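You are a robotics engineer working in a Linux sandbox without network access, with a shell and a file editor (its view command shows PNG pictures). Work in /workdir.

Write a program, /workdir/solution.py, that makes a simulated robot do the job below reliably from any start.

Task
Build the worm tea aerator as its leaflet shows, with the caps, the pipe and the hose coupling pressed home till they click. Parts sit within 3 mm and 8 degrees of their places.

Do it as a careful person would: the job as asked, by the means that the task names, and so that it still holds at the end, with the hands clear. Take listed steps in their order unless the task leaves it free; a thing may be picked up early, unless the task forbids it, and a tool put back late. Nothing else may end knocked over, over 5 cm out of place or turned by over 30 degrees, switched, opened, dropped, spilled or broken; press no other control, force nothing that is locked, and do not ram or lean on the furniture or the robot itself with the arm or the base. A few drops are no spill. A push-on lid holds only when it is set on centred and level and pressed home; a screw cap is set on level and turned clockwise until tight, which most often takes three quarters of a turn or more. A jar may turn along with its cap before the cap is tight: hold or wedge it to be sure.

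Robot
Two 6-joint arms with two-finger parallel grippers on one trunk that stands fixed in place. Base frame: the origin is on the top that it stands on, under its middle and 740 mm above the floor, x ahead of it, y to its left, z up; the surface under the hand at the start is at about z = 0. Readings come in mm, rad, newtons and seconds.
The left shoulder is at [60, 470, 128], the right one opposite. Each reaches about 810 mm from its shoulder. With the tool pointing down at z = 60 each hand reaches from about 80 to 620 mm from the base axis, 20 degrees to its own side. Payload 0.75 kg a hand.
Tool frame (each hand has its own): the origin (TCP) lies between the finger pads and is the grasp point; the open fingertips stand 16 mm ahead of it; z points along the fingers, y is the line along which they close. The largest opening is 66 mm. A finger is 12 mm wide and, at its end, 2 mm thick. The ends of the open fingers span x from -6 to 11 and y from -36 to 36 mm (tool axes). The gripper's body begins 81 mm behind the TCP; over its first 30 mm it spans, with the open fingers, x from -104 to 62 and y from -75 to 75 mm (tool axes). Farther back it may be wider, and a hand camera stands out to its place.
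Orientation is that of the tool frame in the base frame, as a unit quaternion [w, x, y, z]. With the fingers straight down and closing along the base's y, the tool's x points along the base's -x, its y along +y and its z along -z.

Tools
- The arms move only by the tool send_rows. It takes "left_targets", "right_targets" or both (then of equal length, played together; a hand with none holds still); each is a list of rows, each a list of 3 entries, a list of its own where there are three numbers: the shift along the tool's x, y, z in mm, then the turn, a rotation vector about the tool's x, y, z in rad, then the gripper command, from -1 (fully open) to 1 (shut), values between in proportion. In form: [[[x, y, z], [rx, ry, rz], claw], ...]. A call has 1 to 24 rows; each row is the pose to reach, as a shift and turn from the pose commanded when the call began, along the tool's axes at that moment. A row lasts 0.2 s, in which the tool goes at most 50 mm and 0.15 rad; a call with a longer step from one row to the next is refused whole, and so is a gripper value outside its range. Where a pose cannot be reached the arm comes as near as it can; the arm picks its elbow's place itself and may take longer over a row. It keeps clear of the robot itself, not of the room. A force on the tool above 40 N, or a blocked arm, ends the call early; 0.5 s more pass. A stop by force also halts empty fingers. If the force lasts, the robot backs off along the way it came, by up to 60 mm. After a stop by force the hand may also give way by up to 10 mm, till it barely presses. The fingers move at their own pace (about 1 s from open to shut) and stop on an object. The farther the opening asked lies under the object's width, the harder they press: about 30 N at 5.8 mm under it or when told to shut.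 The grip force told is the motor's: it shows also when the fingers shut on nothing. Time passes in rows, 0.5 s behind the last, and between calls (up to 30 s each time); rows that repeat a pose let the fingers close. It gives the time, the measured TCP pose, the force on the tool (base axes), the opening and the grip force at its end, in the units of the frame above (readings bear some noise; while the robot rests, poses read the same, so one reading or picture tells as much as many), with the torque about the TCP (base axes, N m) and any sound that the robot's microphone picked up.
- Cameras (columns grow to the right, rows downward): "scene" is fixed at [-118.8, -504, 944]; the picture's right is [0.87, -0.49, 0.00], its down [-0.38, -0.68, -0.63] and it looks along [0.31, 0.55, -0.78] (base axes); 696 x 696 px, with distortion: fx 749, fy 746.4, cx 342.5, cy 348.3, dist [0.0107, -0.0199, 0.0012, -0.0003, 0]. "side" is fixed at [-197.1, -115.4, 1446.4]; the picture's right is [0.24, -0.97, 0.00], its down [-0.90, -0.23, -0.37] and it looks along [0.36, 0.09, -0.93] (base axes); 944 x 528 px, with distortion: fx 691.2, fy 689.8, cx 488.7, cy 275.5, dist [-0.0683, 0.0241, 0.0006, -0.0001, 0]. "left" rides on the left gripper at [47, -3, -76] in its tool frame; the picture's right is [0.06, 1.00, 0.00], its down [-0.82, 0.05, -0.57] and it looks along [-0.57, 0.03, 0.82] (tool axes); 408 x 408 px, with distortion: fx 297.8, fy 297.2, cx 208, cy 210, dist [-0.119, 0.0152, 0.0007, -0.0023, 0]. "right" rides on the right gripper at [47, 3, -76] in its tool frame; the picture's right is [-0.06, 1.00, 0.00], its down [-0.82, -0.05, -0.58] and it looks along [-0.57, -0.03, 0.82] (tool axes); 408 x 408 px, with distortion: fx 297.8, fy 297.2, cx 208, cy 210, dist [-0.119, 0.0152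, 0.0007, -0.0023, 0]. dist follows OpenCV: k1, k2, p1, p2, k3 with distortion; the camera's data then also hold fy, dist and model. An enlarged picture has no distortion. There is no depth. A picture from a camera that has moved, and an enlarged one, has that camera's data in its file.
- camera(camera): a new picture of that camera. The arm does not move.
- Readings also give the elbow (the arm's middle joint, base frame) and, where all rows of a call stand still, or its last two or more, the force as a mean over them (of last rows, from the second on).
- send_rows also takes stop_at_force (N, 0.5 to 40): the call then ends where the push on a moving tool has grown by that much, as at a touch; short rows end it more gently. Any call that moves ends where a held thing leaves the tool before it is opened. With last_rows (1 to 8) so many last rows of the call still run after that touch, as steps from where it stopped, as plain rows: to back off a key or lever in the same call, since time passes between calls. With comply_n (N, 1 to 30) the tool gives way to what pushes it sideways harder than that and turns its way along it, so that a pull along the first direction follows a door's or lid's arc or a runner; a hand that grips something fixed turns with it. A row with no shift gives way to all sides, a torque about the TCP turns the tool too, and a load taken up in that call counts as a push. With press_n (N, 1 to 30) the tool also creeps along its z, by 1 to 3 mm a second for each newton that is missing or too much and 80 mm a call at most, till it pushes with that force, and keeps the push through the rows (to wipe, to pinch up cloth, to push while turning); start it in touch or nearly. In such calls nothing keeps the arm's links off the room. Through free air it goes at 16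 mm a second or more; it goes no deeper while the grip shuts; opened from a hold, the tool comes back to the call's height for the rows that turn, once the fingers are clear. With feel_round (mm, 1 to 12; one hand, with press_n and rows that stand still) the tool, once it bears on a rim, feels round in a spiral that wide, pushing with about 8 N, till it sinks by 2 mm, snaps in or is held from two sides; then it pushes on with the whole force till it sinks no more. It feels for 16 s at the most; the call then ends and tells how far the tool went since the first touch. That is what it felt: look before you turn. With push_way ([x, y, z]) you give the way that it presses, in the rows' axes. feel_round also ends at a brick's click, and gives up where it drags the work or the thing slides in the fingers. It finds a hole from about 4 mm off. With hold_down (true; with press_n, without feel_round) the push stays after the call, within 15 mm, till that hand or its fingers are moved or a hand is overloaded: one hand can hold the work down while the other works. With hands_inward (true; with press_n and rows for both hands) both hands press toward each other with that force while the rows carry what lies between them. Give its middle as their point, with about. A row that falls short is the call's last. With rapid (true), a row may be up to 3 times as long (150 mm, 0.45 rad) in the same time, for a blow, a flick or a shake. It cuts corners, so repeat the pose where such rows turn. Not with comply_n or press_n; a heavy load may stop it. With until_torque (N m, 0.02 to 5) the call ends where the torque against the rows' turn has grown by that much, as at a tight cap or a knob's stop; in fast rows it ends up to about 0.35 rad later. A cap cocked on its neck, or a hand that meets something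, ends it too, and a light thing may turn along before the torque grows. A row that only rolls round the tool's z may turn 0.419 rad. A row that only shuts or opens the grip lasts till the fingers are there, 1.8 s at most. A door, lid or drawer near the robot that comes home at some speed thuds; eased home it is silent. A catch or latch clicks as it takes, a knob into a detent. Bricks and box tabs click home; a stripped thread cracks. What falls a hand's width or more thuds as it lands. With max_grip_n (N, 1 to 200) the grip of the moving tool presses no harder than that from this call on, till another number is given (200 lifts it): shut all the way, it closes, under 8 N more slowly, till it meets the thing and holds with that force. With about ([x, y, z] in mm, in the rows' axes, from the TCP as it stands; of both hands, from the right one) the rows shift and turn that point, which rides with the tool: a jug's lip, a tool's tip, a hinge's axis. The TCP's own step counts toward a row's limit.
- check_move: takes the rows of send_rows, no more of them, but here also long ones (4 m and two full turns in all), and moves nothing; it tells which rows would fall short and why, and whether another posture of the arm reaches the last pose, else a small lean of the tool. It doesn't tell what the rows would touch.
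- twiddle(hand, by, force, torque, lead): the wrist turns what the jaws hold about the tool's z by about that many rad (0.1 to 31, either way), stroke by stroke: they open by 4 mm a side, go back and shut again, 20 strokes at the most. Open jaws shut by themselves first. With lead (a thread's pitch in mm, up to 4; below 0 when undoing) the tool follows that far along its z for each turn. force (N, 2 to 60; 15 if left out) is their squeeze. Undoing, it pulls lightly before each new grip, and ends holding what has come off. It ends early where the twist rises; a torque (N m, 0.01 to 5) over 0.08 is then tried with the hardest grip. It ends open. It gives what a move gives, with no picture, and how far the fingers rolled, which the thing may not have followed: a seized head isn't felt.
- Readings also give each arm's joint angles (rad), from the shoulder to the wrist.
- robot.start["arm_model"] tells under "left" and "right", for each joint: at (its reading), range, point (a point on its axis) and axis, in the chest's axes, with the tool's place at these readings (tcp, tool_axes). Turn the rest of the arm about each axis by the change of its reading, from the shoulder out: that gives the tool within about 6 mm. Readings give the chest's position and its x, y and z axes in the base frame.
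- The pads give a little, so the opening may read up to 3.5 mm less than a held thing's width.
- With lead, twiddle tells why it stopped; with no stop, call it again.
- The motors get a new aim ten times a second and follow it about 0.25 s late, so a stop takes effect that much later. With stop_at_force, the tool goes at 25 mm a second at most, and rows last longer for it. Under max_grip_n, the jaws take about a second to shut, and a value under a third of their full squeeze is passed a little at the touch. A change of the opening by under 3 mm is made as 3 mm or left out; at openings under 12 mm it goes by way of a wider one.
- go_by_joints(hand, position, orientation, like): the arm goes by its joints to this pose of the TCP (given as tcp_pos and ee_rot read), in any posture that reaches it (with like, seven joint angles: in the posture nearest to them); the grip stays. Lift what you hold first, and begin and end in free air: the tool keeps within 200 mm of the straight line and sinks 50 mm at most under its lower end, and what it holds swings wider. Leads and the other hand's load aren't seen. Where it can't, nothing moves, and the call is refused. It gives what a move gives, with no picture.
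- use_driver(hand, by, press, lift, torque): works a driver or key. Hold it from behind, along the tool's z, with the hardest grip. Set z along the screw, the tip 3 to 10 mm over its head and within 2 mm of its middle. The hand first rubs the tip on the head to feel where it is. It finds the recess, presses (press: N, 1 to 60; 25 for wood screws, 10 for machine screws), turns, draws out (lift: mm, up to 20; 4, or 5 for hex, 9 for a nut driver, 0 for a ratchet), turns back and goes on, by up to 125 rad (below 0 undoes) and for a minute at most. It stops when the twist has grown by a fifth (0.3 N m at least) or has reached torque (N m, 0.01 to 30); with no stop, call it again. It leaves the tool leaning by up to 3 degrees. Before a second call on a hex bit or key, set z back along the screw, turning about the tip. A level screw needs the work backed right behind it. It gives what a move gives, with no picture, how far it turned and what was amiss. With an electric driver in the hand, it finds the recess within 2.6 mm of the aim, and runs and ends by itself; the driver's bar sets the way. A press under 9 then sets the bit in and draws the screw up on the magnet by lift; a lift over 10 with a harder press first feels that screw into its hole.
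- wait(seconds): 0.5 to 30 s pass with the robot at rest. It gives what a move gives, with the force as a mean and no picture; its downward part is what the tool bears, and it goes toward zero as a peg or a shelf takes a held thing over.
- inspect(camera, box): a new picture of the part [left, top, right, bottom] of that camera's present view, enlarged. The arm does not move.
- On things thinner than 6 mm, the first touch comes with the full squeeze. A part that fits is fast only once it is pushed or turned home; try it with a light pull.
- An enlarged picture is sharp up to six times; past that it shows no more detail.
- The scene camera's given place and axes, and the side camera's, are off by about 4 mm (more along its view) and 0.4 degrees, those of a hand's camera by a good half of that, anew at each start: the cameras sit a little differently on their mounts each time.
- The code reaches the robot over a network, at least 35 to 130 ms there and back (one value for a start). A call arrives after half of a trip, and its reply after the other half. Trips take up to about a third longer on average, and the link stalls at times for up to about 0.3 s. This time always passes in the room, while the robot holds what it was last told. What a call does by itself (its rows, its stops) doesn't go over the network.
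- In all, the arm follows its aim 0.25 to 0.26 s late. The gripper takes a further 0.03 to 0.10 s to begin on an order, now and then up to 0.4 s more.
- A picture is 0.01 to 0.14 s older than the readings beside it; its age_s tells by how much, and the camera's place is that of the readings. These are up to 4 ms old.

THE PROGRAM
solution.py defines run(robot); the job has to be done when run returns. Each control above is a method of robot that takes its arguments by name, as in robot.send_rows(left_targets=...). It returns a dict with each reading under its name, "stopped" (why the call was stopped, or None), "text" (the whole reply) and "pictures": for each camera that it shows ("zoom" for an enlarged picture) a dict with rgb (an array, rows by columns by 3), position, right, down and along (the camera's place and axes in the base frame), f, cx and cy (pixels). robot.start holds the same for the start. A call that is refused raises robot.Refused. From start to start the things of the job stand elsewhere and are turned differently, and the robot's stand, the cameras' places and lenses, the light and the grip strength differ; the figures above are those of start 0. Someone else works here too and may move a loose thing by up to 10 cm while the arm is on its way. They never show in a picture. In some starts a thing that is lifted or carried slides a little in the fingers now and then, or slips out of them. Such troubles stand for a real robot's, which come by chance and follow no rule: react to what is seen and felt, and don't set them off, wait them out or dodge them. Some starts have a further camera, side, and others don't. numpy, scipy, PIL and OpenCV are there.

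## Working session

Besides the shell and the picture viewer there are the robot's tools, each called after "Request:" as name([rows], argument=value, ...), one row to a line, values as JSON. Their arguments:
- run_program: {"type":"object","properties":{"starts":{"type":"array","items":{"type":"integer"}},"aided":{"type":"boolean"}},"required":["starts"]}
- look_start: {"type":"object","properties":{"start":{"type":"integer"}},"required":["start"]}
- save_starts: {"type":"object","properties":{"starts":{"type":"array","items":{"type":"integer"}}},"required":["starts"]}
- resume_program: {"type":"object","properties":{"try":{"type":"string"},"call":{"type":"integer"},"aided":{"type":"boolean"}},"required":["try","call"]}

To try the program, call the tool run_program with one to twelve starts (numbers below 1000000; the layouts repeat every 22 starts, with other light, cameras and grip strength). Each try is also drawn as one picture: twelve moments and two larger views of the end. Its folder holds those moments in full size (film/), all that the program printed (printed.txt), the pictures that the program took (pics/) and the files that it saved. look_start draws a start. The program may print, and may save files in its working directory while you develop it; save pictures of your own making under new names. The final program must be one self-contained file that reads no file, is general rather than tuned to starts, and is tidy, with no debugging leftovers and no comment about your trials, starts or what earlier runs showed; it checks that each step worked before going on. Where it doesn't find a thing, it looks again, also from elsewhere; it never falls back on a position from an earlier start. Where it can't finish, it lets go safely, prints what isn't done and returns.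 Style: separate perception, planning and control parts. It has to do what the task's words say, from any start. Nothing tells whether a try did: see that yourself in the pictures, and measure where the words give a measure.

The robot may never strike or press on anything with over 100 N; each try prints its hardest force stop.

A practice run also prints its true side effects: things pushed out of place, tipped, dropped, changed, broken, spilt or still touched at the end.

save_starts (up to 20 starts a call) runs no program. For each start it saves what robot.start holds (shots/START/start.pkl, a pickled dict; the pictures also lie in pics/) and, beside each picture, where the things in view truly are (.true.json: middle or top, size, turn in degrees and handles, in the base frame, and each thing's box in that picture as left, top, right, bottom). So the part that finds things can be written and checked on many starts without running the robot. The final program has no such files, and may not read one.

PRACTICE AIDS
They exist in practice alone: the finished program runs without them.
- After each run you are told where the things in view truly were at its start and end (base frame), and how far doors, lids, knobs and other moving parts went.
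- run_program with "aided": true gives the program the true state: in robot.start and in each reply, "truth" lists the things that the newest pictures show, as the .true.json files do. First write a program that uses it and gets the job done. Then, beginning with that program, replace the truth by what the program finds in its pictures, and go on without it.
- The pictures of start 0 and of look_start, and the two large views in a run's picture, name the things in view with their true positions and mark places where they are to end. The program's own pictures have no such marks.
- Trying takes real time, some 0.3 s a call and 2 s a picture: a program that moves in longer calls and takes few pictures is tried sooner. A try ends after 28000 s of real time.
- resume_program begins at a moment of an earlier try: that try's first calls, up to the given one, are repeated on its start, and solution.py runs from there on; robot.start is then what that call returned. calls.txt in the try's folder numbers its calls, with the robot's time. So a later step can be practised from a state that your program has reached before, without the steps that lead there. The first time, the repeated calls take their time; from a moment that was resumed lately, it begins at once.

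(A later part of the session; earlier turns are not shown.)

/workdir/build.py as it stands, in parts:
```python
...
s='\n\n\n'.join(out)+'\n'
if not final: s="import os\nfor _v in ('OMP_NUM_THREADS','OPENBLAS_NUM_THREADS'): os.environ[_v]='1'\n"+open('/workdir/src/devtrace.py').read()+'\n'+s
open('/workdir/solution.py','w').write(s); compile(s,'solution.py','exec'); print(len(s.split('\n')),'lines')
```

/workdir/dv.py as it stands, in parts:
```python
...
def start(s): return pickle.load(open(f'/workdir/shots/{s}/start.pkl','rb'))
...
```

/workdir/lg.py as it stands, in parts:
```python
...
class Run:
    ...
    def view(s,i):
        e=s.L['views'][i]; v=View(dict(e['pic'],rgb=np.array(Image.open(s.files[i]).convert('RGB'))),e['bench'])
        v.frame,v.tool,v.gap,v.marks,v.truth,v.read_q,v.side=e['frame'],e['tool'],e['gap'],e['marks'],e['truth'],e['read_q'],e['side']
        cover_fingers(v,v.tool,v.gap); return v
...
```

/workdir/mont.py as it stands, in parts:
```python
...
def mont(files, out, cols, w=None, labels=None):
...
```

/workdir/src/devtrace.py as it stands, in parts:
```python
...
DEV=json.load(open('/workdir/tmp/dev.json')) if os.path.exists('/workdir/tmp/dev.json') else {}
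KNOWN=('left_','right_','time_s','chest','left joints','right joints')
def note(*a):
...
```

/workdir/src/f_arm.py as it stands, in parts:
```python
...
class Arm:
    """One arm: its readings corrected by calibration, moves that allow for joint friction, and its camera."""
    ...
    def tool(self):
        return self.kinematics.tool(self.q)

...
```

```bash
cd /workdir && cut -c1-190 runs/012_start1/trace.txt | grep -v "follow\|grasp miss"
```

```text
  93.7 c61 v25    pipe 0.83 197 [ 0.1  -0.04 -0.06  0.44  0.07  0.05]
  93.7 c61 v25 survey basket(425,-160,41;1) stone(464,146,22;0) lid(247,-237,17;14) cap(250,139,9;1) cap(307,140,9;2) gasket(361,196,15;4) stone(426,258,32;0) gasket(492,307,6;1) gasket(370,
  93.7 c61 v25 take pipe [ 394.88 -344.41   91.44] [ 0.   -0.01  1.  ] right lean 20.00 cost 0.35
 113.0 c65 v27    near look [ 1.39  0.53 -1.69] 0.00
 118.6 c68 v27    gap 14.50 squeeze 28.40
 122.8 c69 v27    seating lean 20.12 drop 0.00 q [ 0.99  0.54  1.15  0.    1.1  -0.  ] cost 0.40
 127.5 c71 v28    held 0.63 107 [-0.31 -0.02  0.29 -0.3  -0.14  0.11]
 127.5 c71 v28    base 0.82 203 [-0.28 -0.   -0.42  0.17  0.28 -0.08]
 127.5 c71 v28    over seat [-0.78  2.19 22.83]
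 129.6 c73 v29    held 0.67 108 [-0.31 -0.02  0.35 -0.29  0.33  0.1 ]
 129.6 c73 v29    base 0.81 212 [ 0.09  0.29 -0.25  0.15  0.26 -0.04]
 129.6 c73 v29    over seat [0.56 0.67 9.25]
 138.5 c78 v29    settled [0.48 0.77 0.55]
 140.7 c79 v29    sunk [-0.86 -0.61 -7.45] force [ 2.4  2.7 -0.2] sight [ 0.23  0.35 -0.91]
 144.0 c81 v29    press 8 [-0.07  0.22  1.43] [ 0.21 -0.19 -0.11] force [ 5.4  8.8 11.1]
 145.2 c82 v29    press 14 [-0.3   0.12  1.18] [-0.22  0.11 -0.06] force [-4.8 -5.6  9.8]
 146.3 c83 v29    [right send_rows] heard: snap
 146.3 c83 v29    press 20 [ 0.15 -0.16 -0.03] [-0.15  0.02 -0.17] force [ 3.8  5.5 22.2]
 147.7 c84 v29    down 0.00 [0.59 0.05 0.24] force [6.3 9.3 5.9]
 155.2 c88 v30    base 0.76 236 [ 0.4  -0.63 -0.61  0.22  0.03  0.06]
 155.2 c88 v30    check 0.83 0.83 90 [ 0.28 -0.16  1.05 -0.02  0.25  0.  ]
 155.2 c88 v30 done pipe True 1.05
 155.2 c88 v30 take collar [ 414.9  -406.31   13.02] [-0.09 -0.4   0.91] right lean 30.00 cost 1.01
 168.9 c93 v32    near look [-1.12  0.39 -2.07] 0.18
 175.9 c97 v32    gap 28.50 squeeze 18.30
 178.3 c98 v32    seating lean 30.19 drop 13.52 q [ 0.99  0.49  1.51 -0.    0.61  0.  ] cost 0.56
 186.1 c101 v33    held 0.95 126 [-1.04  0.11 -0.01  0.11 -0.48 -0.06]
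 186.1 c101 v33    base 0.50 117 [ 1.23  1.15 -0.43  0.05  0.09  0.02]
 186.1 c101 v33    over seat [-2.98 -0.13 21.99]
 188.2 c103 v34    held 0.95 125 [-0.06  0.03  0.05 -0.05  0.04  0.03]
 188.2 c103 v34    base 0.75 118 [-1.16 -1.03 -0.13  0.11  0.17  0.36]
 188.2 c103 v34    over seat [0.16 1.46 6.55]
 194.8 c107 v34    settled [ 0.4  -0.5   4.15]
 197.2 c108 v34    sunk [ 0.88 -0.06 -8.44] force [ 0.8 -0.3  1.3] sight [ 0.44  0.68 -0.59]
 203.1 c110 v34    down 13.52 [-0.82  0.67 14.66] force [-1.5 -1.7 -0.5]
 211.9 c114 v35    base 0.59 304 [-0.46  0.44  0.67  0.15  0.28 -0.38]
 211.9 c114 v35    check 0.83 0.80 61 [-0.02  0.23 -0.13  0.09 -0.56 -0.01]
 211.9 c114 v35 done collar False -0.13
 211.9 c114 v35 take basket [ 425.01 -159.86   41.09] [0.01 0.01 1.  ] right lean 30.00 cost 0.32
 222.5 c118 v37    near look [ 3.34 -1.16 -2.66] 0.00
 224.3 c120 v38    near look [ 0.81  0.06 -3.19] 0.00
 232.6 c125 v38    gap 52.20 squeeze 4.60
 235.0 c126 v38    seating lean 30.19 drop 0.00 q [ 1.    0.46  1.44 -0.    0.72  0.  ] cost 0.02
 241.2 c129 v39    held 0.57 143 [-1.73 -0.05 -0.31 -0.34 -0.87  0.13]
 241.2 c129 v39    base 0.61 50 [ 1.79  0.15  0.01 -0.    0.01  0.01]
 241.2 c129 v39    over seat [-2.48  0.22 21.84]
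 244.9 c132 v40    held 0.59 137 [ 0.04 -0.5  -0.38  0.07 -0.69 -0.03]
 244.9 c132 v40    base 0.89 48 [-0.89 -0.34 -0.21  0.12  0.12  0.27]
 244.9 c132 v40    over seat [2.08 0.47 9.7 ]
 253.3 c137 v40    settled [-0.2  -0.17  2.17]
 256.3 c138 v40    sunk [ 0.46  0.57 -8.34] force [ 2.3  4.5 -1.4] sight [ 0.4   0.6  -0.69]
 259.0 c139 v40    [right send_rows] stops so far: 1, the hardest at 46 N | stopped in row 11 (right hand): the force on the tool passed its limit at 46 N (the readings are from after the st
 259.0 c139 v40 TROUBLE Bump stopped in row 11 (right hand): the force on the tool passed its limit at 46 N (the readings are from after the stop); the commanded pose is now the measured one
 260.0 c140 v40    [right send_rows] heard: thud | stops so far: 1, the hardest at 46 N
 264.8 c141 v40    [right send_rows] stops so far: 1, the hardest at 46 N
 265.5 c142 v40    [right go_by_joints] stops so far: 1, the hardest at 46 N
 269.5 c143 v40    [right send_rows] stops so far: 1, the hardest at 46 N
 274.6 c145 v41    [right send_rows] stops so far: 1, the hardest at 46 N
 279.7 c147 v42    [right send_rows] stops so far: 1, the hardest at 46 N
 279.7 c148 v43    base 0.61 323 [ 0.68 -0.17 -0.27  0.23  0.19 -0.05]
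 279.7 c148 v43    check 0.75 0.72 187 [ 0.7   0.4   0.21 -0.37  0.81  0.  ]
 279.7 c148 v43 done basket False 0.21
 279.7 c148 v43 take lid [ 247.41 -236.79   16.68] [-0.24  0.05  0.97] right lean 30.00 cost 0.58
 284.0 c149 v43    [right send_rows] stops so far: 1, the hardest at 46 N
 289.8 c151 v44    [right send_rows] stops so far: 1, the hardest at 46 N
 291.5 c152 v44    [right send_rows] stops so far: 1, the hardest at 46 N
 291.5 c153 v45    near look [-0.36  1.15 -0.1 ] 0.23
 293.6 c154 v45    [right send_rows] stops so far: 1, the hardest at 46 N
 295.8 c155 v45    [right send_rows] stops so far: 1, the hardest at 46 N
 296.9 c156 v45    [right send_rows] stops so far: 1, the hardest at 46 N
 296.9 c156 v45    gap 28.50 squeeze 18.60
 299.3 c157 v45    [right send_rows] stops so far: 1, the hardest at 46 N
 299.3 c157 v45    seating lean 29.90 drop 0.00 q [ 1.    0.4   1.3  -0.    0.92  0.  ] cost 0.02
 304.8 c158 v45    [right send_rows] stops so far: 1, the hardest at 46 N
 307.3 c159 v45    [right send_rows] stops so far: 1, the hardest at 46 N
 307.3 c160 v46    held 0.88 230 [-0.11  0.15  0.05 -0.23 -0.2   0.14]
 307.3 c160 v46    base 0.66 166 [ 1.79  0.39 -0.55 -0.05 -0.03 -0.01]
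 307.3 c160 v46    over seat [-3.65  0.37 21.06]
 309.4 c161 v46    [right send_rows] stops so far: 1, the hardest at 46 N
 309.4 c162 v47    held 0.87 230 [-0.   -0.   -0.01  0.02 -0.01  0.01]
 309.4 c162 v47    base 0.68 187 [ 0.12  0.01 -0.33 -0.04 -0.01  0.01]
 309.4 c162 v47    over seat [ 0.65 -0.59  7.66]
 311.5 c163 v47    [right send_rows] stops so far: 1, the hardest at 46 N
 311.5 c163 v47    settled [-0.08  0.33  1.86]
 314.4 c164 v47    [right send_rows] stops so far: 1, the hardest at 46 N
 314.4 c164 v47    sunk [-0.42 -0.18 -9.94] force [ 0.5  1.1 -2.3] sight [ 0.44  0.66 -0.62]
 317.0 c165 v47    [right send_rows] stops so far: 1, the hardest at 46 N
 319.0 c166 v47    [right send_rows] stops so far: 1, the hardest at 46 N
 319.0 c166 v47    down 0.00 [-1.08 -0.6   0.77] force [-2.  -2.9  0.4]
 319.9 c167 v47    [right send_rows] stops so far: 1, the hardest at 46 N
 322.9 c168 v47    [right send_rows] stops so far: 1, the hardest at 46 N
 324.9 c169 v47    [right send_rows] stops so far: 1, the hardest at 46 N
 324.9 c170 v48    base 0.52 324 [-1.93 -0.53 -0.25  0.21  0.16  0.07]
 324.9 c170 v48    check 0.85 0.88 143 [-0.3   0.22  1.09 -0.6   0.68  0.01]
 324.9 c170 v48 done lid False 1.09
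 324.9 c170 v48 take coupling [ 315.37 -284.69   20.39] [ 0.98 -0.2   0.02] right lean 45.00 cost 0.98
 329.0 c171 v48    [right send_rows] stops so far: 1, the hardest at 46 N
 333.0 c173 v49    [right send_rows] stops so far: 1, the hardest at 46 N
 333.0 c174 v50    near look [-0.54  0.38 -1.96] 0.20
 335.1 c175 v50    [right send_rows] stops so far: 1, the hardest at 46 N
 337.3 c176 v50    [right send_rows] stops so far: 1, the hardest at 46 N
 338.8 c177 v50    [right send_rows] stops so far: 1, the hardest at 46 N
 340.4 c178 v50    [right send_rows] stops so far: 1, the hardest at 46 N
 341.3 c179 v50    [right send_rows] stops so far: 1, the hardest at 46 N
 341.3 c179 v50    gap 25.00 squeeze 27.50
 343.7 c180 v50    [right send_rows] stops so far: 1, the hardest at 46 N
 343.7 c180 v50    seating lean 44.94 drop 0.00 q [ 0.99  0.25  1.55  0.01  0.56 -0.01] cost 0.33
 348.2 c181 v50    [right send_rows] stops so far: 1, the hardest at 46 N
 349.9 c182 v50    [right send_rows] stops so far: 1, the hardest at 46 N
 349.9 c183 v51    held 0.81 145 [-1.23  0.23 -1.26  0.19 -0.38 -0.19]
 349.9 c183 v51    base 0.70 156 [-0.11  0.61 -0.43 -0.03  0.29 -0.01]
 349.9 c183 v51    over seat [-3.79 -1.99 20.5 ]
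 351.8 c184 v51    [right send_rows] stops so far: 1, the hardest at 46 N
 353.4 c185 v51    [right send_rows] stops so far: 1, the hardest at 46 N
 353.4 c186 v52    held 0.77 145 [ 0.09 -0.02 -0.1   0.02 -0.08 -0.02]
 353.4 c186 v52    base 0.71 190 [ 0.06 -0.26 -0.16 -0.1   0.26 -0.02]
 353.4 c186 v52    over seat [-0.38 -0.4   7.03]
 355.3 c187 v52    [right send_rows] stops so far: 1, the hardest at 46 N
 356.9 c188 v52    [right send_rows] stops so far: 1, the hardest at 46 N
 358.6 c189 v52    [right send_rows] stops so far: 1, the hardest at 46 N
 360.1 c190 v52    [right send_rows] stops so far: 1, the hardest at 46 N
 360.1 c190 v52    settled [-0.43 -0.28  2.11]
 362.3 c191 v52    [right send_rows] stops so far: 1, the hardest at 46 N
 362.3 c191 v52    sunk [ 0.95  0.2  -3.18] force [3.  2.5 5.8] sight [ 0.51  0.78 -0.35]
 364.9 c192 v52    [right send_rows] stops so far: 1, the hardest at 46 N
 364.9 c193 v53    held 0.77 145 [-0.12 -0.    0.06 -0.09  0.78  0.09]
 364.9 c193 v53    base 0.71 191 [-0.03  0.21 -0.31 -0.1   0.29 -0.02]
 364.9 c193 v53    over seat [-1.26  0.11  7.24]
 367.2 c194 v53    [right send_rows] stops so far: 1, the hardest at 46 N
 368.8 c195 v53    [right send_rows] stops so far: 1, the hardest at 46 N
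 370.3 c196 v53    [right send_rows] stops so far: 1, the hardest at 46 N
 370.3 c196 v53    settled [0.51 0.15 3.63]
 372.7 c197 v53    [right send_rows] stops so far: 1, the hardest at 46 N
 372.7 c197 v53    sunk [ 1.04  0.57 -3.27] force [1.3 1.1 4.4] sight [ 0.51  0.79 -0.34]
 374.6 c198 v53    [right send_rows] stops so far: 1, the hardest at 46 N
 374.6 c199 v54    held 0.74 163 [-0.49 -0.02  0.29 -0.06  3.22  0.07]
 374.6 c199 v54    base 0.70 192 [-0.14 -0.11 -0.23 -0.09  0.31 -0.02]
 374.6 c199 v54    over seat [-0.71  0.12  8.84]
 378.0 c200 v54    [right send_rows] stops so far: 1, the hardest at 46 N
 379.5 c201 v54    [right send_rows] stops so far: 1, the hardest at 46 N
 379.5 c201 v54    settled [1.14 1.14 3.93]
 381.9 c202 v54    [right send_rows] stops so far: 1, the hardest at 46 N
 381.9 c202 v54    sunk [ 1.11  1.02 -3.06] force [1.7 2.3 4.5] sight [ 0.53  0.8  -0.29]
 384.4 c203 v54    [right send_rows] stops so far: 1, the hardest at 46 N
 384.4 c204 v55    held 0.74 175 [-0.36  0.03  0.16 -0.1   3.18  0.12]
 384.4 c204 v55    base 0.73 187 [ 0.02  0.16 -0.27 -0.11  0.33 -0.03]
 384.4 c204 v55    over seat [-2.95 -0.16 10.78]
 387.3 c205 v55    [right send_rows] stops so far: 1, the hardest at 46 N
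 387.3 c206 v56    held 0.76 175 [ 0.04 -0.02 -0.06  0.04  0.01 -0.06]
 387.3 c206 v56    base 0.67 200 [-0.43  0.5  -0.33 -0.04  0.38 -0.03]
 387.3 c206 v56    over seat [-0.15 -0.22  7.77]
 389.2 c207 v56    [right send_rows] stops so far: 1, the hardest at 46 N
 390.9 c208 v56    [right send_rows] stops so far: 1, the hardest at 46 N
 390.9 c208 v56    settled [-1.34 -1.3   2.46]
 393.9 c209 v56    [right send_rows] stops so far: 1, the hardest at 46 N
 393.9 c209 v56    sunk [ 0.46 -0.93 -4.43] force [-0.7 -1.2  1.3] sight [ 0.53  0.81 -0.24]
 396.5 c210 v56    [right send_rows] stops so far: 1, the hardest at 46 N
 396.5 c211 v57    held 0.75 175 [ 0.02  0.01 -0.   -0.03  0.1   0.03]
 396.5 c211 v57    base 0.79 203 [ 1.03  0.04 -0.27 -0.03  0.41  0.  ]
 396.5 c211 v57    over seat [-2.81  0.41  8.58]
 398.2 c212 v57    [right send_rows] stops so far: 1, the hardest at 46 N
 398.2 c213 v58    held 0.75 175 [-0.01  0.    0.01 -0.    0.01  0.  ]
 398.2 c213 v58    base 0.78 201 [-0.25  0.05 -0.31 -0.06  0.41 -0.03]
 398.2 c213 v58    over seat [ 0.67 -1.1   8.01]
 400.2 c214 v58    [right send_rows] stops so far: 1, the hardest at 46 N
 401.8 c215 v58    [right send_rows] stops so far: 1, the hardest at 46 N
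 403.3 c216 v58    [right send_rows] stops so far: 1, the hardest at 46 N
 404.9 c217 v58    [right send_rows] stops so far: 1, the hardest at 46 N
 404.9 c217 v58    settled [0.61 0.11 4.11]
 407.4 c218 v58    [right send_rows] stops so far: 1, the hardest at 46 N
 407.4 c218 v58    sunk [ 0.53  0.48 -2.58] force [0.7 2.3 3. ] sight [ 0.53  0.82 -0.23]
 409.3 c219 v58    [right send_rows] stops so far: 1, the hardest at 46 N
 409.3 c219 v58 TROUBLE Trouble the coupling does not go on
 414.2 c220 v58    [right send_rows] stops so far: 1, the hardest at 46 N
 415.9 c221 v58    [right send_rows] stops so far: 1, the hardest at 46 N
 415.9 c222 v59    held 0.67 194 [-0.29 -0.07 -0.04 -0.07  2.3   0.1 ]
 418.0 c223 v59    [right send_rows] stops so far: 1, the hardest at 46 N
 420.0 c224 v59    [right send_rows] stops so far: 1, the hardest at 46 N
 420.0 c224 v59    set down [180.38 -99.07  13.04] [ 0.31  0.95 -0.04] force [0.9 0.3 2.2]
 420.9 c225 v59    [right send_rows] stops so far: 1, the hardest at 46 N
 423.1 c226 v59    [right send_rows] stops so far: 1, the hardest at 46 N
 423.1 c226 v59 take coupling [180.38 -99.07  13.04] [ 0.31  0.95 -0.04] right lean 45.00 cost 0.41
 426.6 c227 v59    [right send_rows] stops so far: 1, the hardest at 46 N
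 430.7 c229 v60    [right send_rows] stops so far: 1, the hardest at 46 N
 430.7 c230 v61    near look [ 0.07 -0.24 -0.99] 0.27
 433.4 c231 v61    [right send_rows] stops so far: 1, the hardest at 46 N
 436.3 c232 v61    [right send_rows] stops so far: 1, the hardest at 46 N
 437.3 c233 v61    [right send_rows] stops so far: 1, the hardest at 46 N
 437.3 c233 v61    gap 25.00 squeeze 30.00
 439.6 c234 v61    [right send_rows] stops so far: 1, the hardest at 46 N
 439.6 c234 v61    seating lean 45.36 drop 0.00 q [ 0.99  0.25  1.55  0.    0.55 -0.  ] cost 0.33
 444.9 c235 v61    [right send_rows] stops so far: 1, the hardest at 46 N
 444.9 c236 v62    held 0.81 150 [-0.16  0.09 -1.56 -0.12 -0.75  0.12]
 444.9 c236 v62    base 0.79 155 [ 0.31  0.07 -0.51  0.08  0.35 -0.01]
 444.9 c236 v62    over seat [-1.34 -1.74 21.39]
 447.1 c237 v62    [right send_rows] stops so far: 1, the hardest at 46 N
 447.1 c238 v63    held 0.81 149 [ 0.06  0.01 -0.11 -0.1  -0.18  0.1 ]
 447.1 c238 v63    base 0.79 186 [-0.33 -0.29 -0.31 -0.03  0.35 -0.  ]
 447.1 c238 v63    over seat [ 1.01 -1.04  6.7 ]
 449.0 c239 v63    [right send_rows] stops so far: 1, the hardest at 46 N
 449.0 c239 v63    settled [ 0.15 -0.53  1.52]
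 451.1 c240 v63    [right send_rows] stops so far: 1, the hardest at 46 N
 451.1 c240 v63    sunk [ 0.65  0.51 -2.58] force [3.4 3.4 6.4] sight [ 0.52  0.77 -0.37]
 453.1 c241 v63    [right send_rows] stops so far: 1, the hardest at 46 N
 453.1 c242 v64    held 0.78 140 [-0.43  0.01  0.29  0.01  2.71 -0.01]
 453.1 c242 v64    base 0.71 172 [ 0.65  0.09 -0.23  0.02  0.22  0.03]
 453.1 c242 v64    over seat [-0.55  0.11 11.65]
 457.0 c243 v64    [right send_rows] stops so far: 1, the hardest at 46 N
 458.6 c244 v64    [right send_rows] stops so far: 1, the hardest at 46 N
 460.1 c245 v64    [right send_rows] stops so far: 1, the hardest at 46 N
 461.7 c246 v64    [right send_rows] stops so far: 1, the hardest at 46 N
 463.3 c247 v64    [right send_rows] stops so far: 1, the hardest at 46 N
 463.3 c247 v64    settled [-0.72 -1.07  0.85]
 465.4 c248 v64    [right send_rows] stops so far: 1, the hardest at 46 N
 465.4 c248 v64    sunk [ 0.37  0.05 -3.36] force [-3.  -4.1  1.6] sight [ 0.52  0.79 -0.32]
 467.4 c249 v64    [right send_rows] stops so far: 1, the hardest at 46 N
 467.4 c250 v65    held 0.77 159 [-0.15 -0.04 -0.    0.1   1.85 -0.11]
 467.4 c250 v65    base 0.74 182 [-0.39 -0.1  -0.19 -0.    0.3  -0.  ]
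 467.4 c250 v65    over seat [ 0.32 -1.64  9.93]
 470.1 c251 v65    [right send_rows] stops so far: 1, the hardest at 46 N
 470.1 c251 v65    settled [0.96 1.42 4.73]
 472.5 c252 v65    [right send_rows] stops so far: 1, the hardest at 46 N
 472.5 c252 v65    sunk [ 1.56  0.73 -2.76] force [-1.4 -1.8  0.4] sight [ 0.53  0.8  -0.29]
 475.3 c253 v65    [right send_rows] stops so far: 1, the hardest at 46 N
 475.3 c254 v66    held 0.74 175 [-0.67  0.07  0.49 -0.06  4.16  0.08]
 475.3 c254 v66    base 0.77 189 [-0.53 -0.15 -0.5  -0.05  0.44 -0.01]
 475.3 c254 v66    over seat [-0.31 -1.22  8.8 ]
 479.2 c255 v66    [right send_rows] stops so far: 1, the hardest at 46 N
 479.2 c255 v66    settled [-0.76 -1.45  3.24]
 481.4 c256 v66    [right send_rows] stops so far: 1, the hardest at 46 N
 481.4 c256 v66    sunk [ 0.13 -0.86 -4.35] force [2.4 2.6 2.8] sight [ 0.54  0.81 -0.22]
 483.9 c257 v66    [right send_rows] stops so far: 1, the hardest at 46 N
 483.9 c258 v67    held 0.76 175 [ 0.04  0.01 -0.04  0.01  0.18 -0.02]
 483.9 c258 v67    base 0.77 196 [ 0.21  0.21 -0.34 -0.03  0.45 -0.02]
 483.9 c258 v67    over seat [ 0.16 -1.52  8.28]
 485.9 c259 v67    [right send_rows] stops so far: 1, the hardest at 46 N
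 487.8 c260 v67    [right send_rows] stops so far: 1, the hardest at 46 N
 487.8 c260 v67    settled [-0.13  0.22  3.08]
 490.0 c261 v67    [right send_rows] stops so far: 1, the hardest at 46 N
 490.0 c261 v67    sunk [ 0.61  0.26 -3.11] force [1.  1.9 5.2] sight [ 0.54  0.81 -0.22]
 492.6 c262 v67    [right send_rows] stops so far: 1, the hardest at 46 N
 492.6 c262 v67 TROUBLE Trouble the coupling does not go on
 498.1 c263 v67    [right send_rows] stops so far: 1, the hardest at 46 N
 501.7 c264 v67    [right send_rows] stops so far: 1, the hardest at 46 N
 501.7 c265 v68    held 0.69 198 [ 0.06 -0.17 -0.14 -0.04  1.63  0.05]
 503.9 c266 v68    [right send_rows] stops so far: 1, the hardest at 46 N
 505.9 c267 v68    [right send_rows] stops so far: 1, the hardest at 46 N
 505.9 c267 v68    set down [180.06 -98.72  22.93] [ 0.01 -0.03  1.  ] force [-0.6 -7.2  0.3]
 506.9 c268 v68    [right send_rows] stops so far: 1, the hardest at 46 N
 509.2 c269 v68    [right send_rows] stops so far: 1, the hardest at 46 N
 509.2 c269 v68 take coupling [180.06 -98.72  22.93] [ 0.01 -0.03  1.  ] right lean 30.00 cost 0.57
 517.1 c270 v68    [right send_rows] stops so far: 1, the hardest at 46 N
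 520.1 c271 v68    [right send_rows] stops so far: 1, the hardest at 46 N
 526.4 c273 v69    [right send_rows] stops so far: 1, the hardest at 46 N
 526.4 c274 v70    near look [-0.92  1.31  0.67] 0.00
 528.4 c275 v70    [right send_rows] stops so far: 1, the hardest at 46 N
 530.2 c276 v70    [right send_rows] stops so far: 1, the hardest at 46 N
 532.4 c277 v70    [right send_rows] stops so far: 1, the hardest at 46 N
 533.5 c278 v70    [right send_rows] stops so far: 1, the hardest at 46 N
 533.5 c278 v70    gap 24.80 squeeze 29.70
 536.7 c279 v70    [right send_rows] stops so far: 1, the hardest at 46 N
 536.7 c279 v70    seating lean 29.98 drop 0.00 q [ 1.    0.39  1.23 -0.01  1.    0.  ] cost 0.05
 542.1 c280 v70    [right send_rows] stops so far: 1, the hardest at 46 N
 542.1 c281 v71    held 0.83 176 [ 1.09  0.06 -0.83 -0.17 -0.53  0.1 ]
 542.1 c281 v71    base 0.72 183 [ 0.06 -0.41 -0.06  0.05  0.37  0.25]
 542.1 c281 v71    over seat [-3.19 -1.66 19.65]
 544.0 c282 v71    [right send_rows] stops so far: 1, the hardest at 46 N
 544.0 c283 v72    held 0.85 175 [ 0.11  0.05 -0.13 -0.03  0.04  0.02]
 544.0 c283 v72    base 0.72 194 [-0.13  0.07 -0.06  0.04  0.38  0.26]
 544.0 c283 v72    over seat [ 0.35 -1.14  7.21]
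 546.0 c284 v72    [right send_rows] stops so far: 1, the hardest at 46 N
 547.5 c285 v72    [right send_rows] stops so far: 1, the hardest at 46 N
 547.5 c285 v72    settled [-0.09 -0.61  2.73]
 550.5 c286 v72    [right send_rows] stops so far: 1, the hardest at 46 N
 550.5 c286 v72    sunk [ 0.36  1.27 -6.03] force [2.4 3.6 3.4] sight [ 0.44  0.67 -0.59]
 552.5 c287 v72    [right send_rows] stops so far: 1, the hardest at 46 N
 553.6 c288 v72    [right send_rows] stops so far: 1, the hardest at 46 N
 553.6 c288 v72    press 8 [0.13 0.68 4.57] [ 0.57 -0.36 -0.14] force [-0.5 -2.4  7.6]
 554.8 c289 v72    [right send_rows] stops so far: 1, the hardest at 46 N
 554.8 c289 v72    press 14 [-0.12  0.6   3.78] [ 0.35 -0.19 -0.19] force [-1.7 -1.7 11.3]
 556.0 c290 v72    [right send_rows] heard: snap | stops so far: 1, the hardest at 46 N
 556.0 c290 v72    press 20 [-0.08  0.3  -0.38] [-0.13 -0.04 -0.17] force [ 0.8  1.6 17.3]
 557.3 c291 v72    [right send_rows] stops so far: 1, the hardest at 46 N
 557.3 c291 v72    down 0.00 [ 0.29  0.45 -0.09] force [1.8 2.1 0. ]
 558.3 c292 v72    [right send_rows] stops so far: 1, the hardest at 46 N
 561.0 c293 v72    [right send_rows] stops so far: 1, the hardest at 46 N
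 563.2 c294 v72    [right send_rows] stops so far: 1, the hardest at 46 N
 563.2 c295 v73    base 0.70 271 [-0.32 -1.05  0.07 -0.08  0.28 -0.18]
 563.2 c295 v73    check 0.72 0.85 93 [ 0.09 -0.01  0.7  -1.4   0.47 -0.  ]
 563.2 c295 v73 done coupling True 0.70
 567.6 c296 v73    [right send_rows] stops so far: 1, the hardest at 46 N
```

View /workdir/runs/012_start1/film.png

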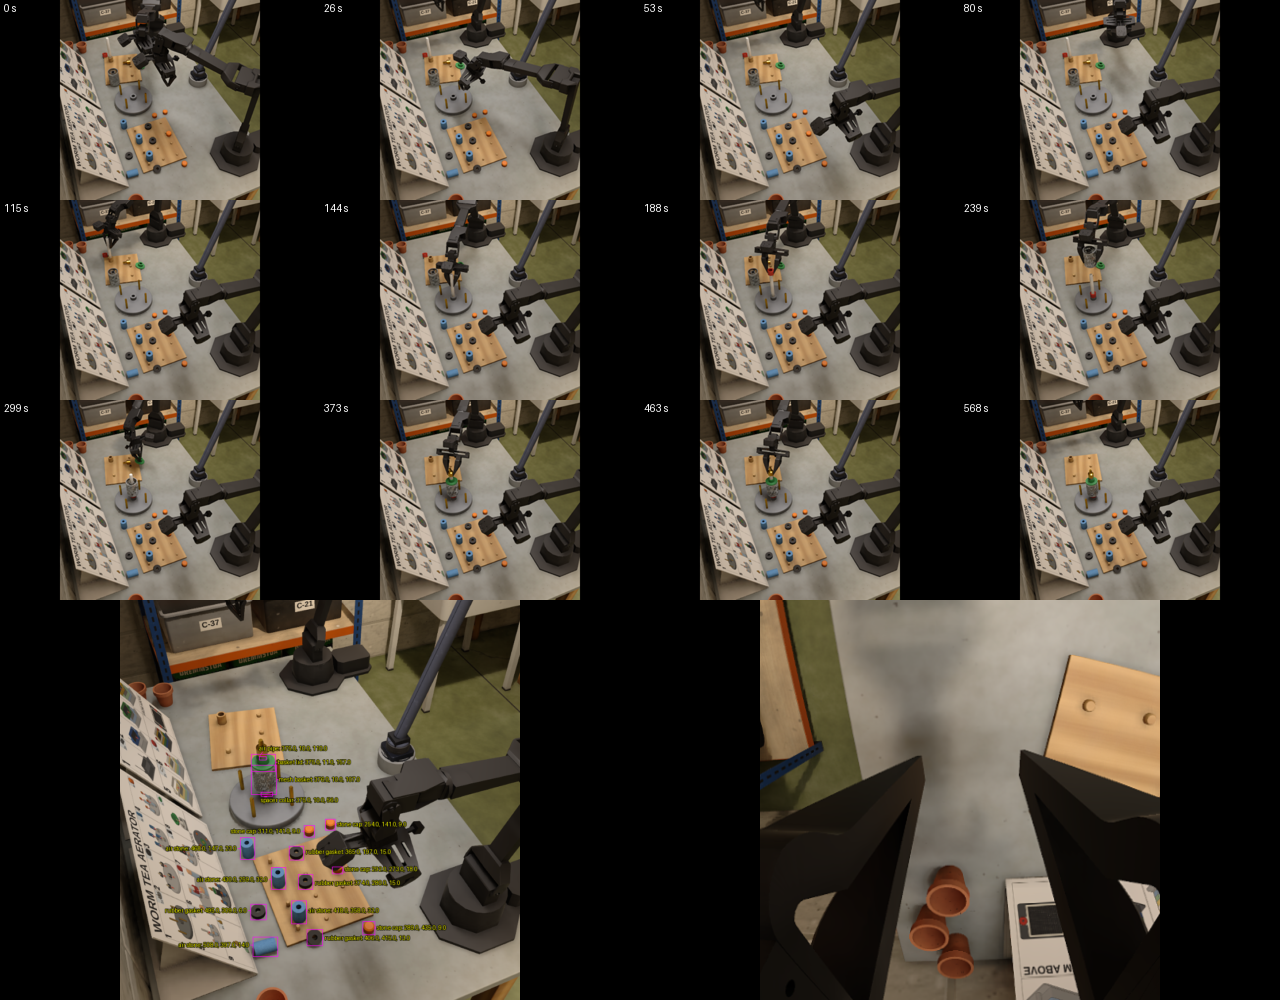

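```bash
cd /workdir && python3 - <<'E'
def sub(f,a,b,n=1):
    s=open(f).read(); assert a in s,(f,a); open(f,'w').write(s.replace(a,b,n))
sub('src/devtrace.py',"KNOWN=('left_'","KNOWN=('stops so far','left_'")
E
grep "stopped in row" runs/012_start1/trace.txt | head -1; for s in 0 4 3; do echo == $s; grep -v "stops so far" runs/012_start$s/trace.txt | grep "sunk\|press\|gap\|TROUB\|seating\|down\|heard" | cut -c8-150 | sed 's/sight.*//; s/  */ /g'; done
```

```text
 259.0 c139 v40    [right send_rows] stops so far: 1, the hardest at 46 N | stopped in row 11 (right hand): the force on the tool passed its limit at 46 N (the readings are from after the stop); the commanded pose is now the measured one
== 0
c68 v27 gap 14.60 squeeze 25.80
c69 v27 seating lean 30.08 drop 0.00 q [ 1.11 0.51 1.25 -0. 0.85 0. ] cost 0.33
c76 v29 sunk [ 0.3 -0.79 -6.62] force [0.4 1.5 1.2] 
c78 v29 press 8 [0.25 0.07 1.5 ] [ 0.06 -0.04 -0.09] force [-3.1 -6. 4.5]
c79 v29 press 14 [ 0.25 -0.03 1.2 ] [ 0.06 -0.04 -0.09] force [-3. -6.1 11. ]
c80 v29 [right send_rows] heard: snap
c80 v29 press 20 [ 0.3 -0.6 0.1] [-0.09 -0. -0.1 ] force [ 0.3 -1.7 19.1]
c81 v29 down 0.00 [ 0.03 -0.57 0.21] force [ 1. 0.5 -1.9]
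c92 v32 gap 29.00 squeeze 19.70
c93 v32 seating lean 30.00 drop 13.52 q [ 1.11 0.56 1.39 -0. 0.66 0. ] cost 0.56
c99 v34 sunk [ 0.05 0.01 -5.84] force [4.5 7.7 2.7] 
c101 v34 down 13.52 [ 0.59 0.7 17.09] force [2.6 4.5 2. ]
c113 v37 gap 52.60 squeeze 5.20
c114 v37 seating lean 30.12 drop 0.00 q [ 1.11 0.54 1.31 0. 0.78 -0. ] cost 0.28
c116 v38 TROUBLE Lost the base is not where it was
c122 v41 seating lean 29.80 drop 0.00 q [ 1.11 0.53 1.32 0. 0.78 -0. ] cost 0.17
c132 v43 sunk [-0.24 -0.18 0.81] force [0.9 0.1 2.3] 
c137 v44 sunk [-0.28 0.68 -0.23] force [ 5.5 11.8 8.2] 
c143 v45 sunk [ 0.82 1.34 -8.99] force [ 0.5 1.3 -3.3] 
c145 v45 down 0.00 [0.12 1.18 0.01] force [1.6 4.9 0.2]
c157 v48 gap 28.80 squeeze 17.50
c158 v48 seating lean 30.22 drop 0.00 q [ 1.11 0.48 1.18 -0. 0.96 0. ] cost 0.02
c166 v50 sunk [-0.09 0.29 -6.87] force [ 6.3 11. 2.8] 
c168 v50 down 0.00 [ 0.28 -0.7 0.57] force [-0.7 -2.3 -0.5]
c181 v53 gap 24.50 squeeze 26.60
c188 v55 set down [ 380.83 -399.69 13.05] [0.04 1. 0.01] force [ 1.1 -0.1 2.3]
c198 v57 gap 25.10 squeeze 26.10
c199 v57 seating lean 59.12 drop 0.00 q [ 1. 0.28 1.64 0.98 0.38 -1.14] cost 3.11
c207 v59 sunk [ 1.36 -0.05 -4.96] force [2.4 2.5 2.7] 
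c209 v59 press 8 [0.69 0.07 4.96] [ 0. -1.2 0.39] force [2.2 3.2 8.5]
c210 v59 press 14 [ 0.91 -0.6 2.98] [-0.71 -2.03 0.83] force [-1.3 0.7 12.6]
c211 v59 [right send_rows] heard: snap
c211 v59 press 20 [ 1.06 -0.66 -1.53] [-1.32 -2.28 1.04] force [ 2.5 4.6 20.4]
c212 v59 down 0.00 [ 0.77 -0.19 -1.95] force [ 0.7 1.7 -1.7]
== 4
c73 v29 gap 14.60 squeeze 26.10
c74 v29 seating lean 20.03 drop 0.00 q [ 1.15 0.38 1.41 -0. 1. 0. ] cost 0.08
c85 v31 sunk [ 1.16 0.28 -6.64] force [0.7 3.1 2.2] 
c87 v31 press 8 [0.4 0.02 1.38] [ 0.09 -0.12 0.14] force [-1.5 -1.1 4.1]
c88 v31 press 14 [0.5 0.22 1.04] [0.14 0. 0.32] force [-2.5 -5.9 10.5]
c89 v31 [right send_rows] heard: snap
c89 v31 press 20 [ 0.02 -0.36 0.06] [-0.09 0.19 0.12] force [-1.7 -4.6 17.7]
c90 v31 down 0.00 [ 0.16 -0.17 -0.17] force [ 0.3 2.8 -2.9]
c101 v34 gap 28.90 squeeze 19.60
c102 v34 seating lean 30.20 drop 13.52 q [ 1.15 0.37 1.73 0. 0.52 -0. ] cost 0.56
c110 v36 sunk [ 0.59 0.48 -7.5 ] force [2.7 5.7 3.6] 
c112 v36 down 13.52 [-0.58 1.14 16.91] force [-2.9 -6. 0.1]
c126 v39 gap 53.20 squeeze 11.30
c127 v39 seating lean 29.87 drop 0.00 q [ 1.15 0.32 1.65 0. 0.65 -0. ] cost 0.02
c134 v41 sunk [ 1.73 -0.11 -4.05] force [3.8 8.6 3.7] 
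c138 v42 sunk [-0.43 -0.13 -5.48] force [ 0.6 2.1 -0.8] 
c140 v42 down 0.00 [-0.2 0.22 2.06] force [ 0.2 -1. -1.2]
c152 v45 gap 28.50 squeeze 16.30
c153 v45 seating lean 20.23 drop 0.00 q [ 1.15 0.35 1.33 0. 1.11 -0. ] cost 0.02
c161 v47 sunk [ 0.01 0.34 -6.14] force [ 4. 10.7 2.8] 
c163 v47 down 0.00 [ 0.25 -0.14 2.08] force [2.4 4. 0.8]
c174 v50 gap 24.60 squeeze 24.40
c175 v50 seating lean 52.12 drop 0.00 q [ 1.15 0.08 1.85 0. 0.3 -0. ] cost 1.11
c186 v52 sunk [ 0.32 -0.3 -4.61] force [-0.5 -1.7 -0.7] 
c188 v52 press 8 [-0.03 0.28 4.76] [ 0.42 -0.31 -0.04] force [ 1.1 2.7 10.4]
c189 v52 press 14 [-0.47 -0.44 3.09] [ 0.06 -0. 0.08] force [-0.5 -1.3 13.5]
c190 v52 [right send_rows] heard: snap
c190 v52 press 20 [-0.34 -1.04 -1.03] [-0.31 -0. 0.19] force [ 1.6 1.8 17.6]
c191 v52 down 0.00 [-0.25 -0.8 -1.11] force [-1.1 -2.8 -2.3]
== 3
c75 v29 gap 14.80 squeeze 25.60
c76 v29 seating lean 19.59 drop 0.00 q [ 1.07 0.45 1.3 -0. 1.05 0. ] cost 0.08
c86 v31 sunk [-0.11 0.38 -6.82] force [1.5 3.8 0.9] 
c88 v31 press 8 [0.14 1.39 0.69] [ 0.26 -0.08 -0.17] force [1. 4.1 6. ]
c89 v31 press 14 [-0.14 0.8 0.69] [ 0.21 0.02 -0.16] force [ 0.5 1.9 12.7]
c90 v31 [right send_rows] heard: snap
c90 v31 press 20 [-0.93 -0.09 -0.31] [-0.01 0.18 -0.22] force [-2.1 -3.6 14.7]
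c91 v31 down 0.00 [-0.83 -0.19 -0.21] force [ 1.9 4.2 -0.5]
c102 v34 gap 28.80 squeeze 19.80
c103 v34 seating lean 29.97 drop 13.52 q [ 1.07 0.42 1.63 -0. 0.57 0. ] cost 0.56
c109 v36 sunk [ 0.56 -0.49 -8.38] force [1.5 0.5 1.1] 
c111 v36 down 13.52 [-0.31 0.5 15.34] force [-1.6 -2.1 -1. ]
c122 v39 gap 53.60 squeeze 11.90
c123 v39 seating lean 29.88 drop 0.00 q [ 1.07 0.39 1.55 -0.01 0.68 0. ] cost 0.02
c132 v41 sunk [0.17 0.51 0.75] force [-2.6 -4.1 1.1] 
c136 v42 sunk [ 0.11 -0.28 -3.43] force [-0.8 -1.8 -1.3] 
c144 v43 sunk [ 0.54 0.77 -6.97] force [4.1 7.3 0.4] 
c146 v43 down 0.00 [0.55 1.87 3.35] force [1.1 4.7 0.5]
c157 v46 gap 28.80 squeeze 18.50
c158 v46 seating lean 20.03 drop 0.00 q [ 1.07 0.43 1.21 0. 1.16 -0. ] cost 0.03
c167 v48 sunk [-0.35 0.68 -7.33] force [3. 7.2 1.6] 
c169 v48 down 0.00 [-0.35 -0.04 1.87] force [-4.4 -6.8 -2.8]
c183 v52 gap 24.40 squeeze 25.40
c184 v52 seating lean 38.32 drop 0.00 q [ 1.07 0.22 1.53 0. 0.72 -0. ] cost 0.15
c191 v54 sunk [ 0.52 1.37 -5.12] force [1.2 1.6 1.7] 
c193 v54 press 8 [0.42 1.19 5.09] [ 0.64 -0.11 -0.22] force [-0.1 0.3 6.6]
c194 v54 press 14 [0.37 1.41 3.17] [ 0.4 -0.29 -0.05] force [ 2.9 4. 15.5]
c195 v54 press 20 [0.14 1.15 2.26] [ 0.2 -0.24 -0.03] force [ 1.3 3. 18.4]
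c196 v54 [right send_rows] heard: snap
c196 v54 press 25 [ 0.25 0.92 -1.45] [-0.26 -0.01 0.17] force [ 2.4 3.6 23. ]
c197 v54 down 0.00 [ 0.57 1.15 -1.24] force [ 2.1 5.6 -0.9]
```

```bash
cd /workdir && python3 lg.py 012_start1 29 34 37 40 47 52 54 72
```

```text
(no output)
```

View /workdir/tmp/m.png

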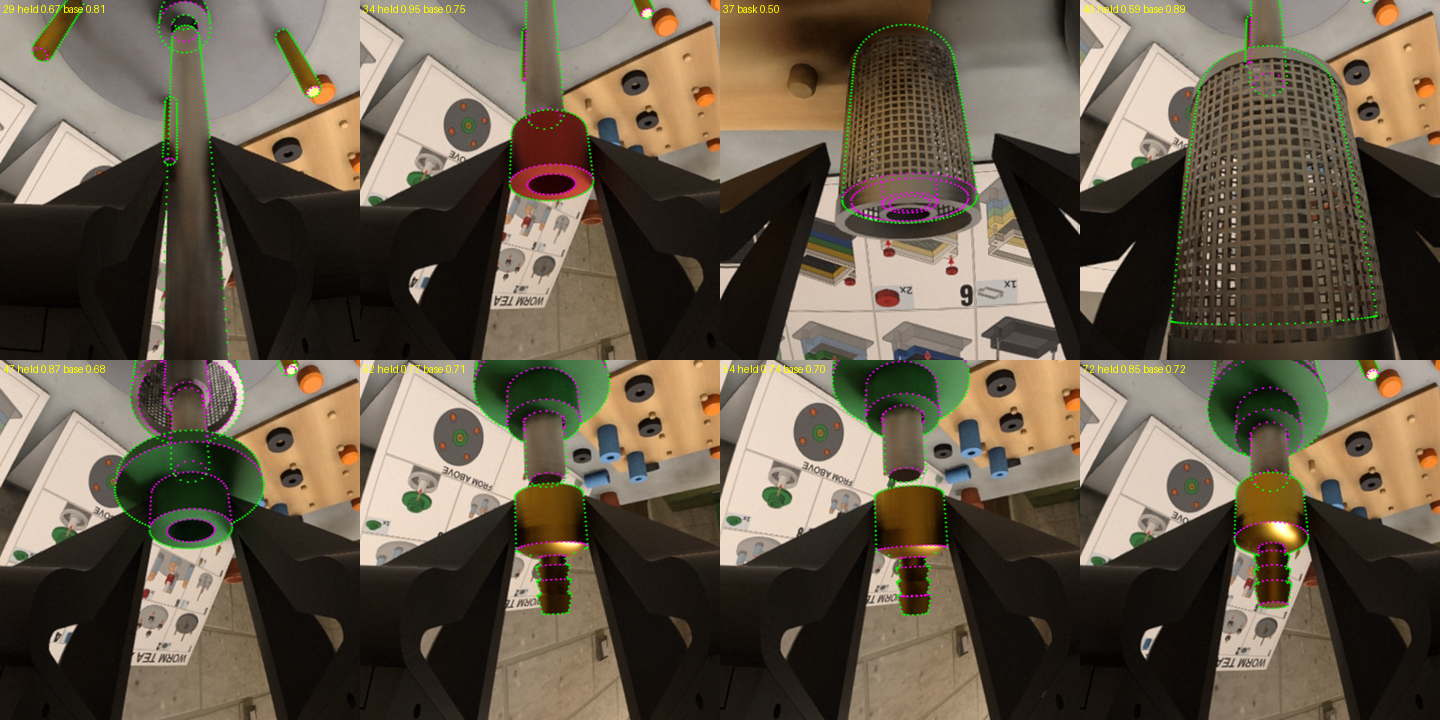

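```bash
cd /workdir && python3 - <<'E'
import sys; sys.path.insert(0,'/workdir'); 
from lg import *
R=Run('012_start1'); 
A=R.L['arms']['right']
class RR: start=start(1)
arm=Arm(RR,'right'); arm.errors,arm.mount_error,arm.told_mount=A
for c in R.L['calls']:
    if 253<c['t']<261:
        arm.read_q=c['read_q']; print(c['t'],arm.tool[:3,3],arm.tool[:3,2],c['force'],c['torque'],c['gap'])
out=[]
for r,i in (('012_start1',36),('012_start1',38),('012_start1',40),('012_start4',41),('012_start3',41),('012_start0',38)):
    v=Run(r).view(i); out.append((255*(cv2.resize(v.rgb,None,fx=1.2,fy=1.2,interpolation=cv2.INTER_CUBIC)/255.)**.75).astype(np.uint8))
mont(out,'tmp/m.png',3,490)
E
```

```text
253.3 [370.52   8.1  227.31] [ 0.26  0.4  -0.88] [7.4 9.7 2.6] [-0.24  0.16  0.02] 52.2
256.3 [371.05   8.78 216.8 ] [ 0.26  0.4  -0.88] [ 2.3  4.5 -1.4] [ 0.2  -0.1  -0.02] 52.2
259.0 [376.8   15.87 194.88] [ 0.32  0.49 -0.82] [-1.4 -3.7 -2.8] [ 0.31 -0.2   0.03] 50.8
260.0 [375.89  15.16 194.2 ] [ 0.31  0.48 -0.82] [-4.1 -6.3 -2.9] [ 0.19 -0.24 -0.02] 64.8
```

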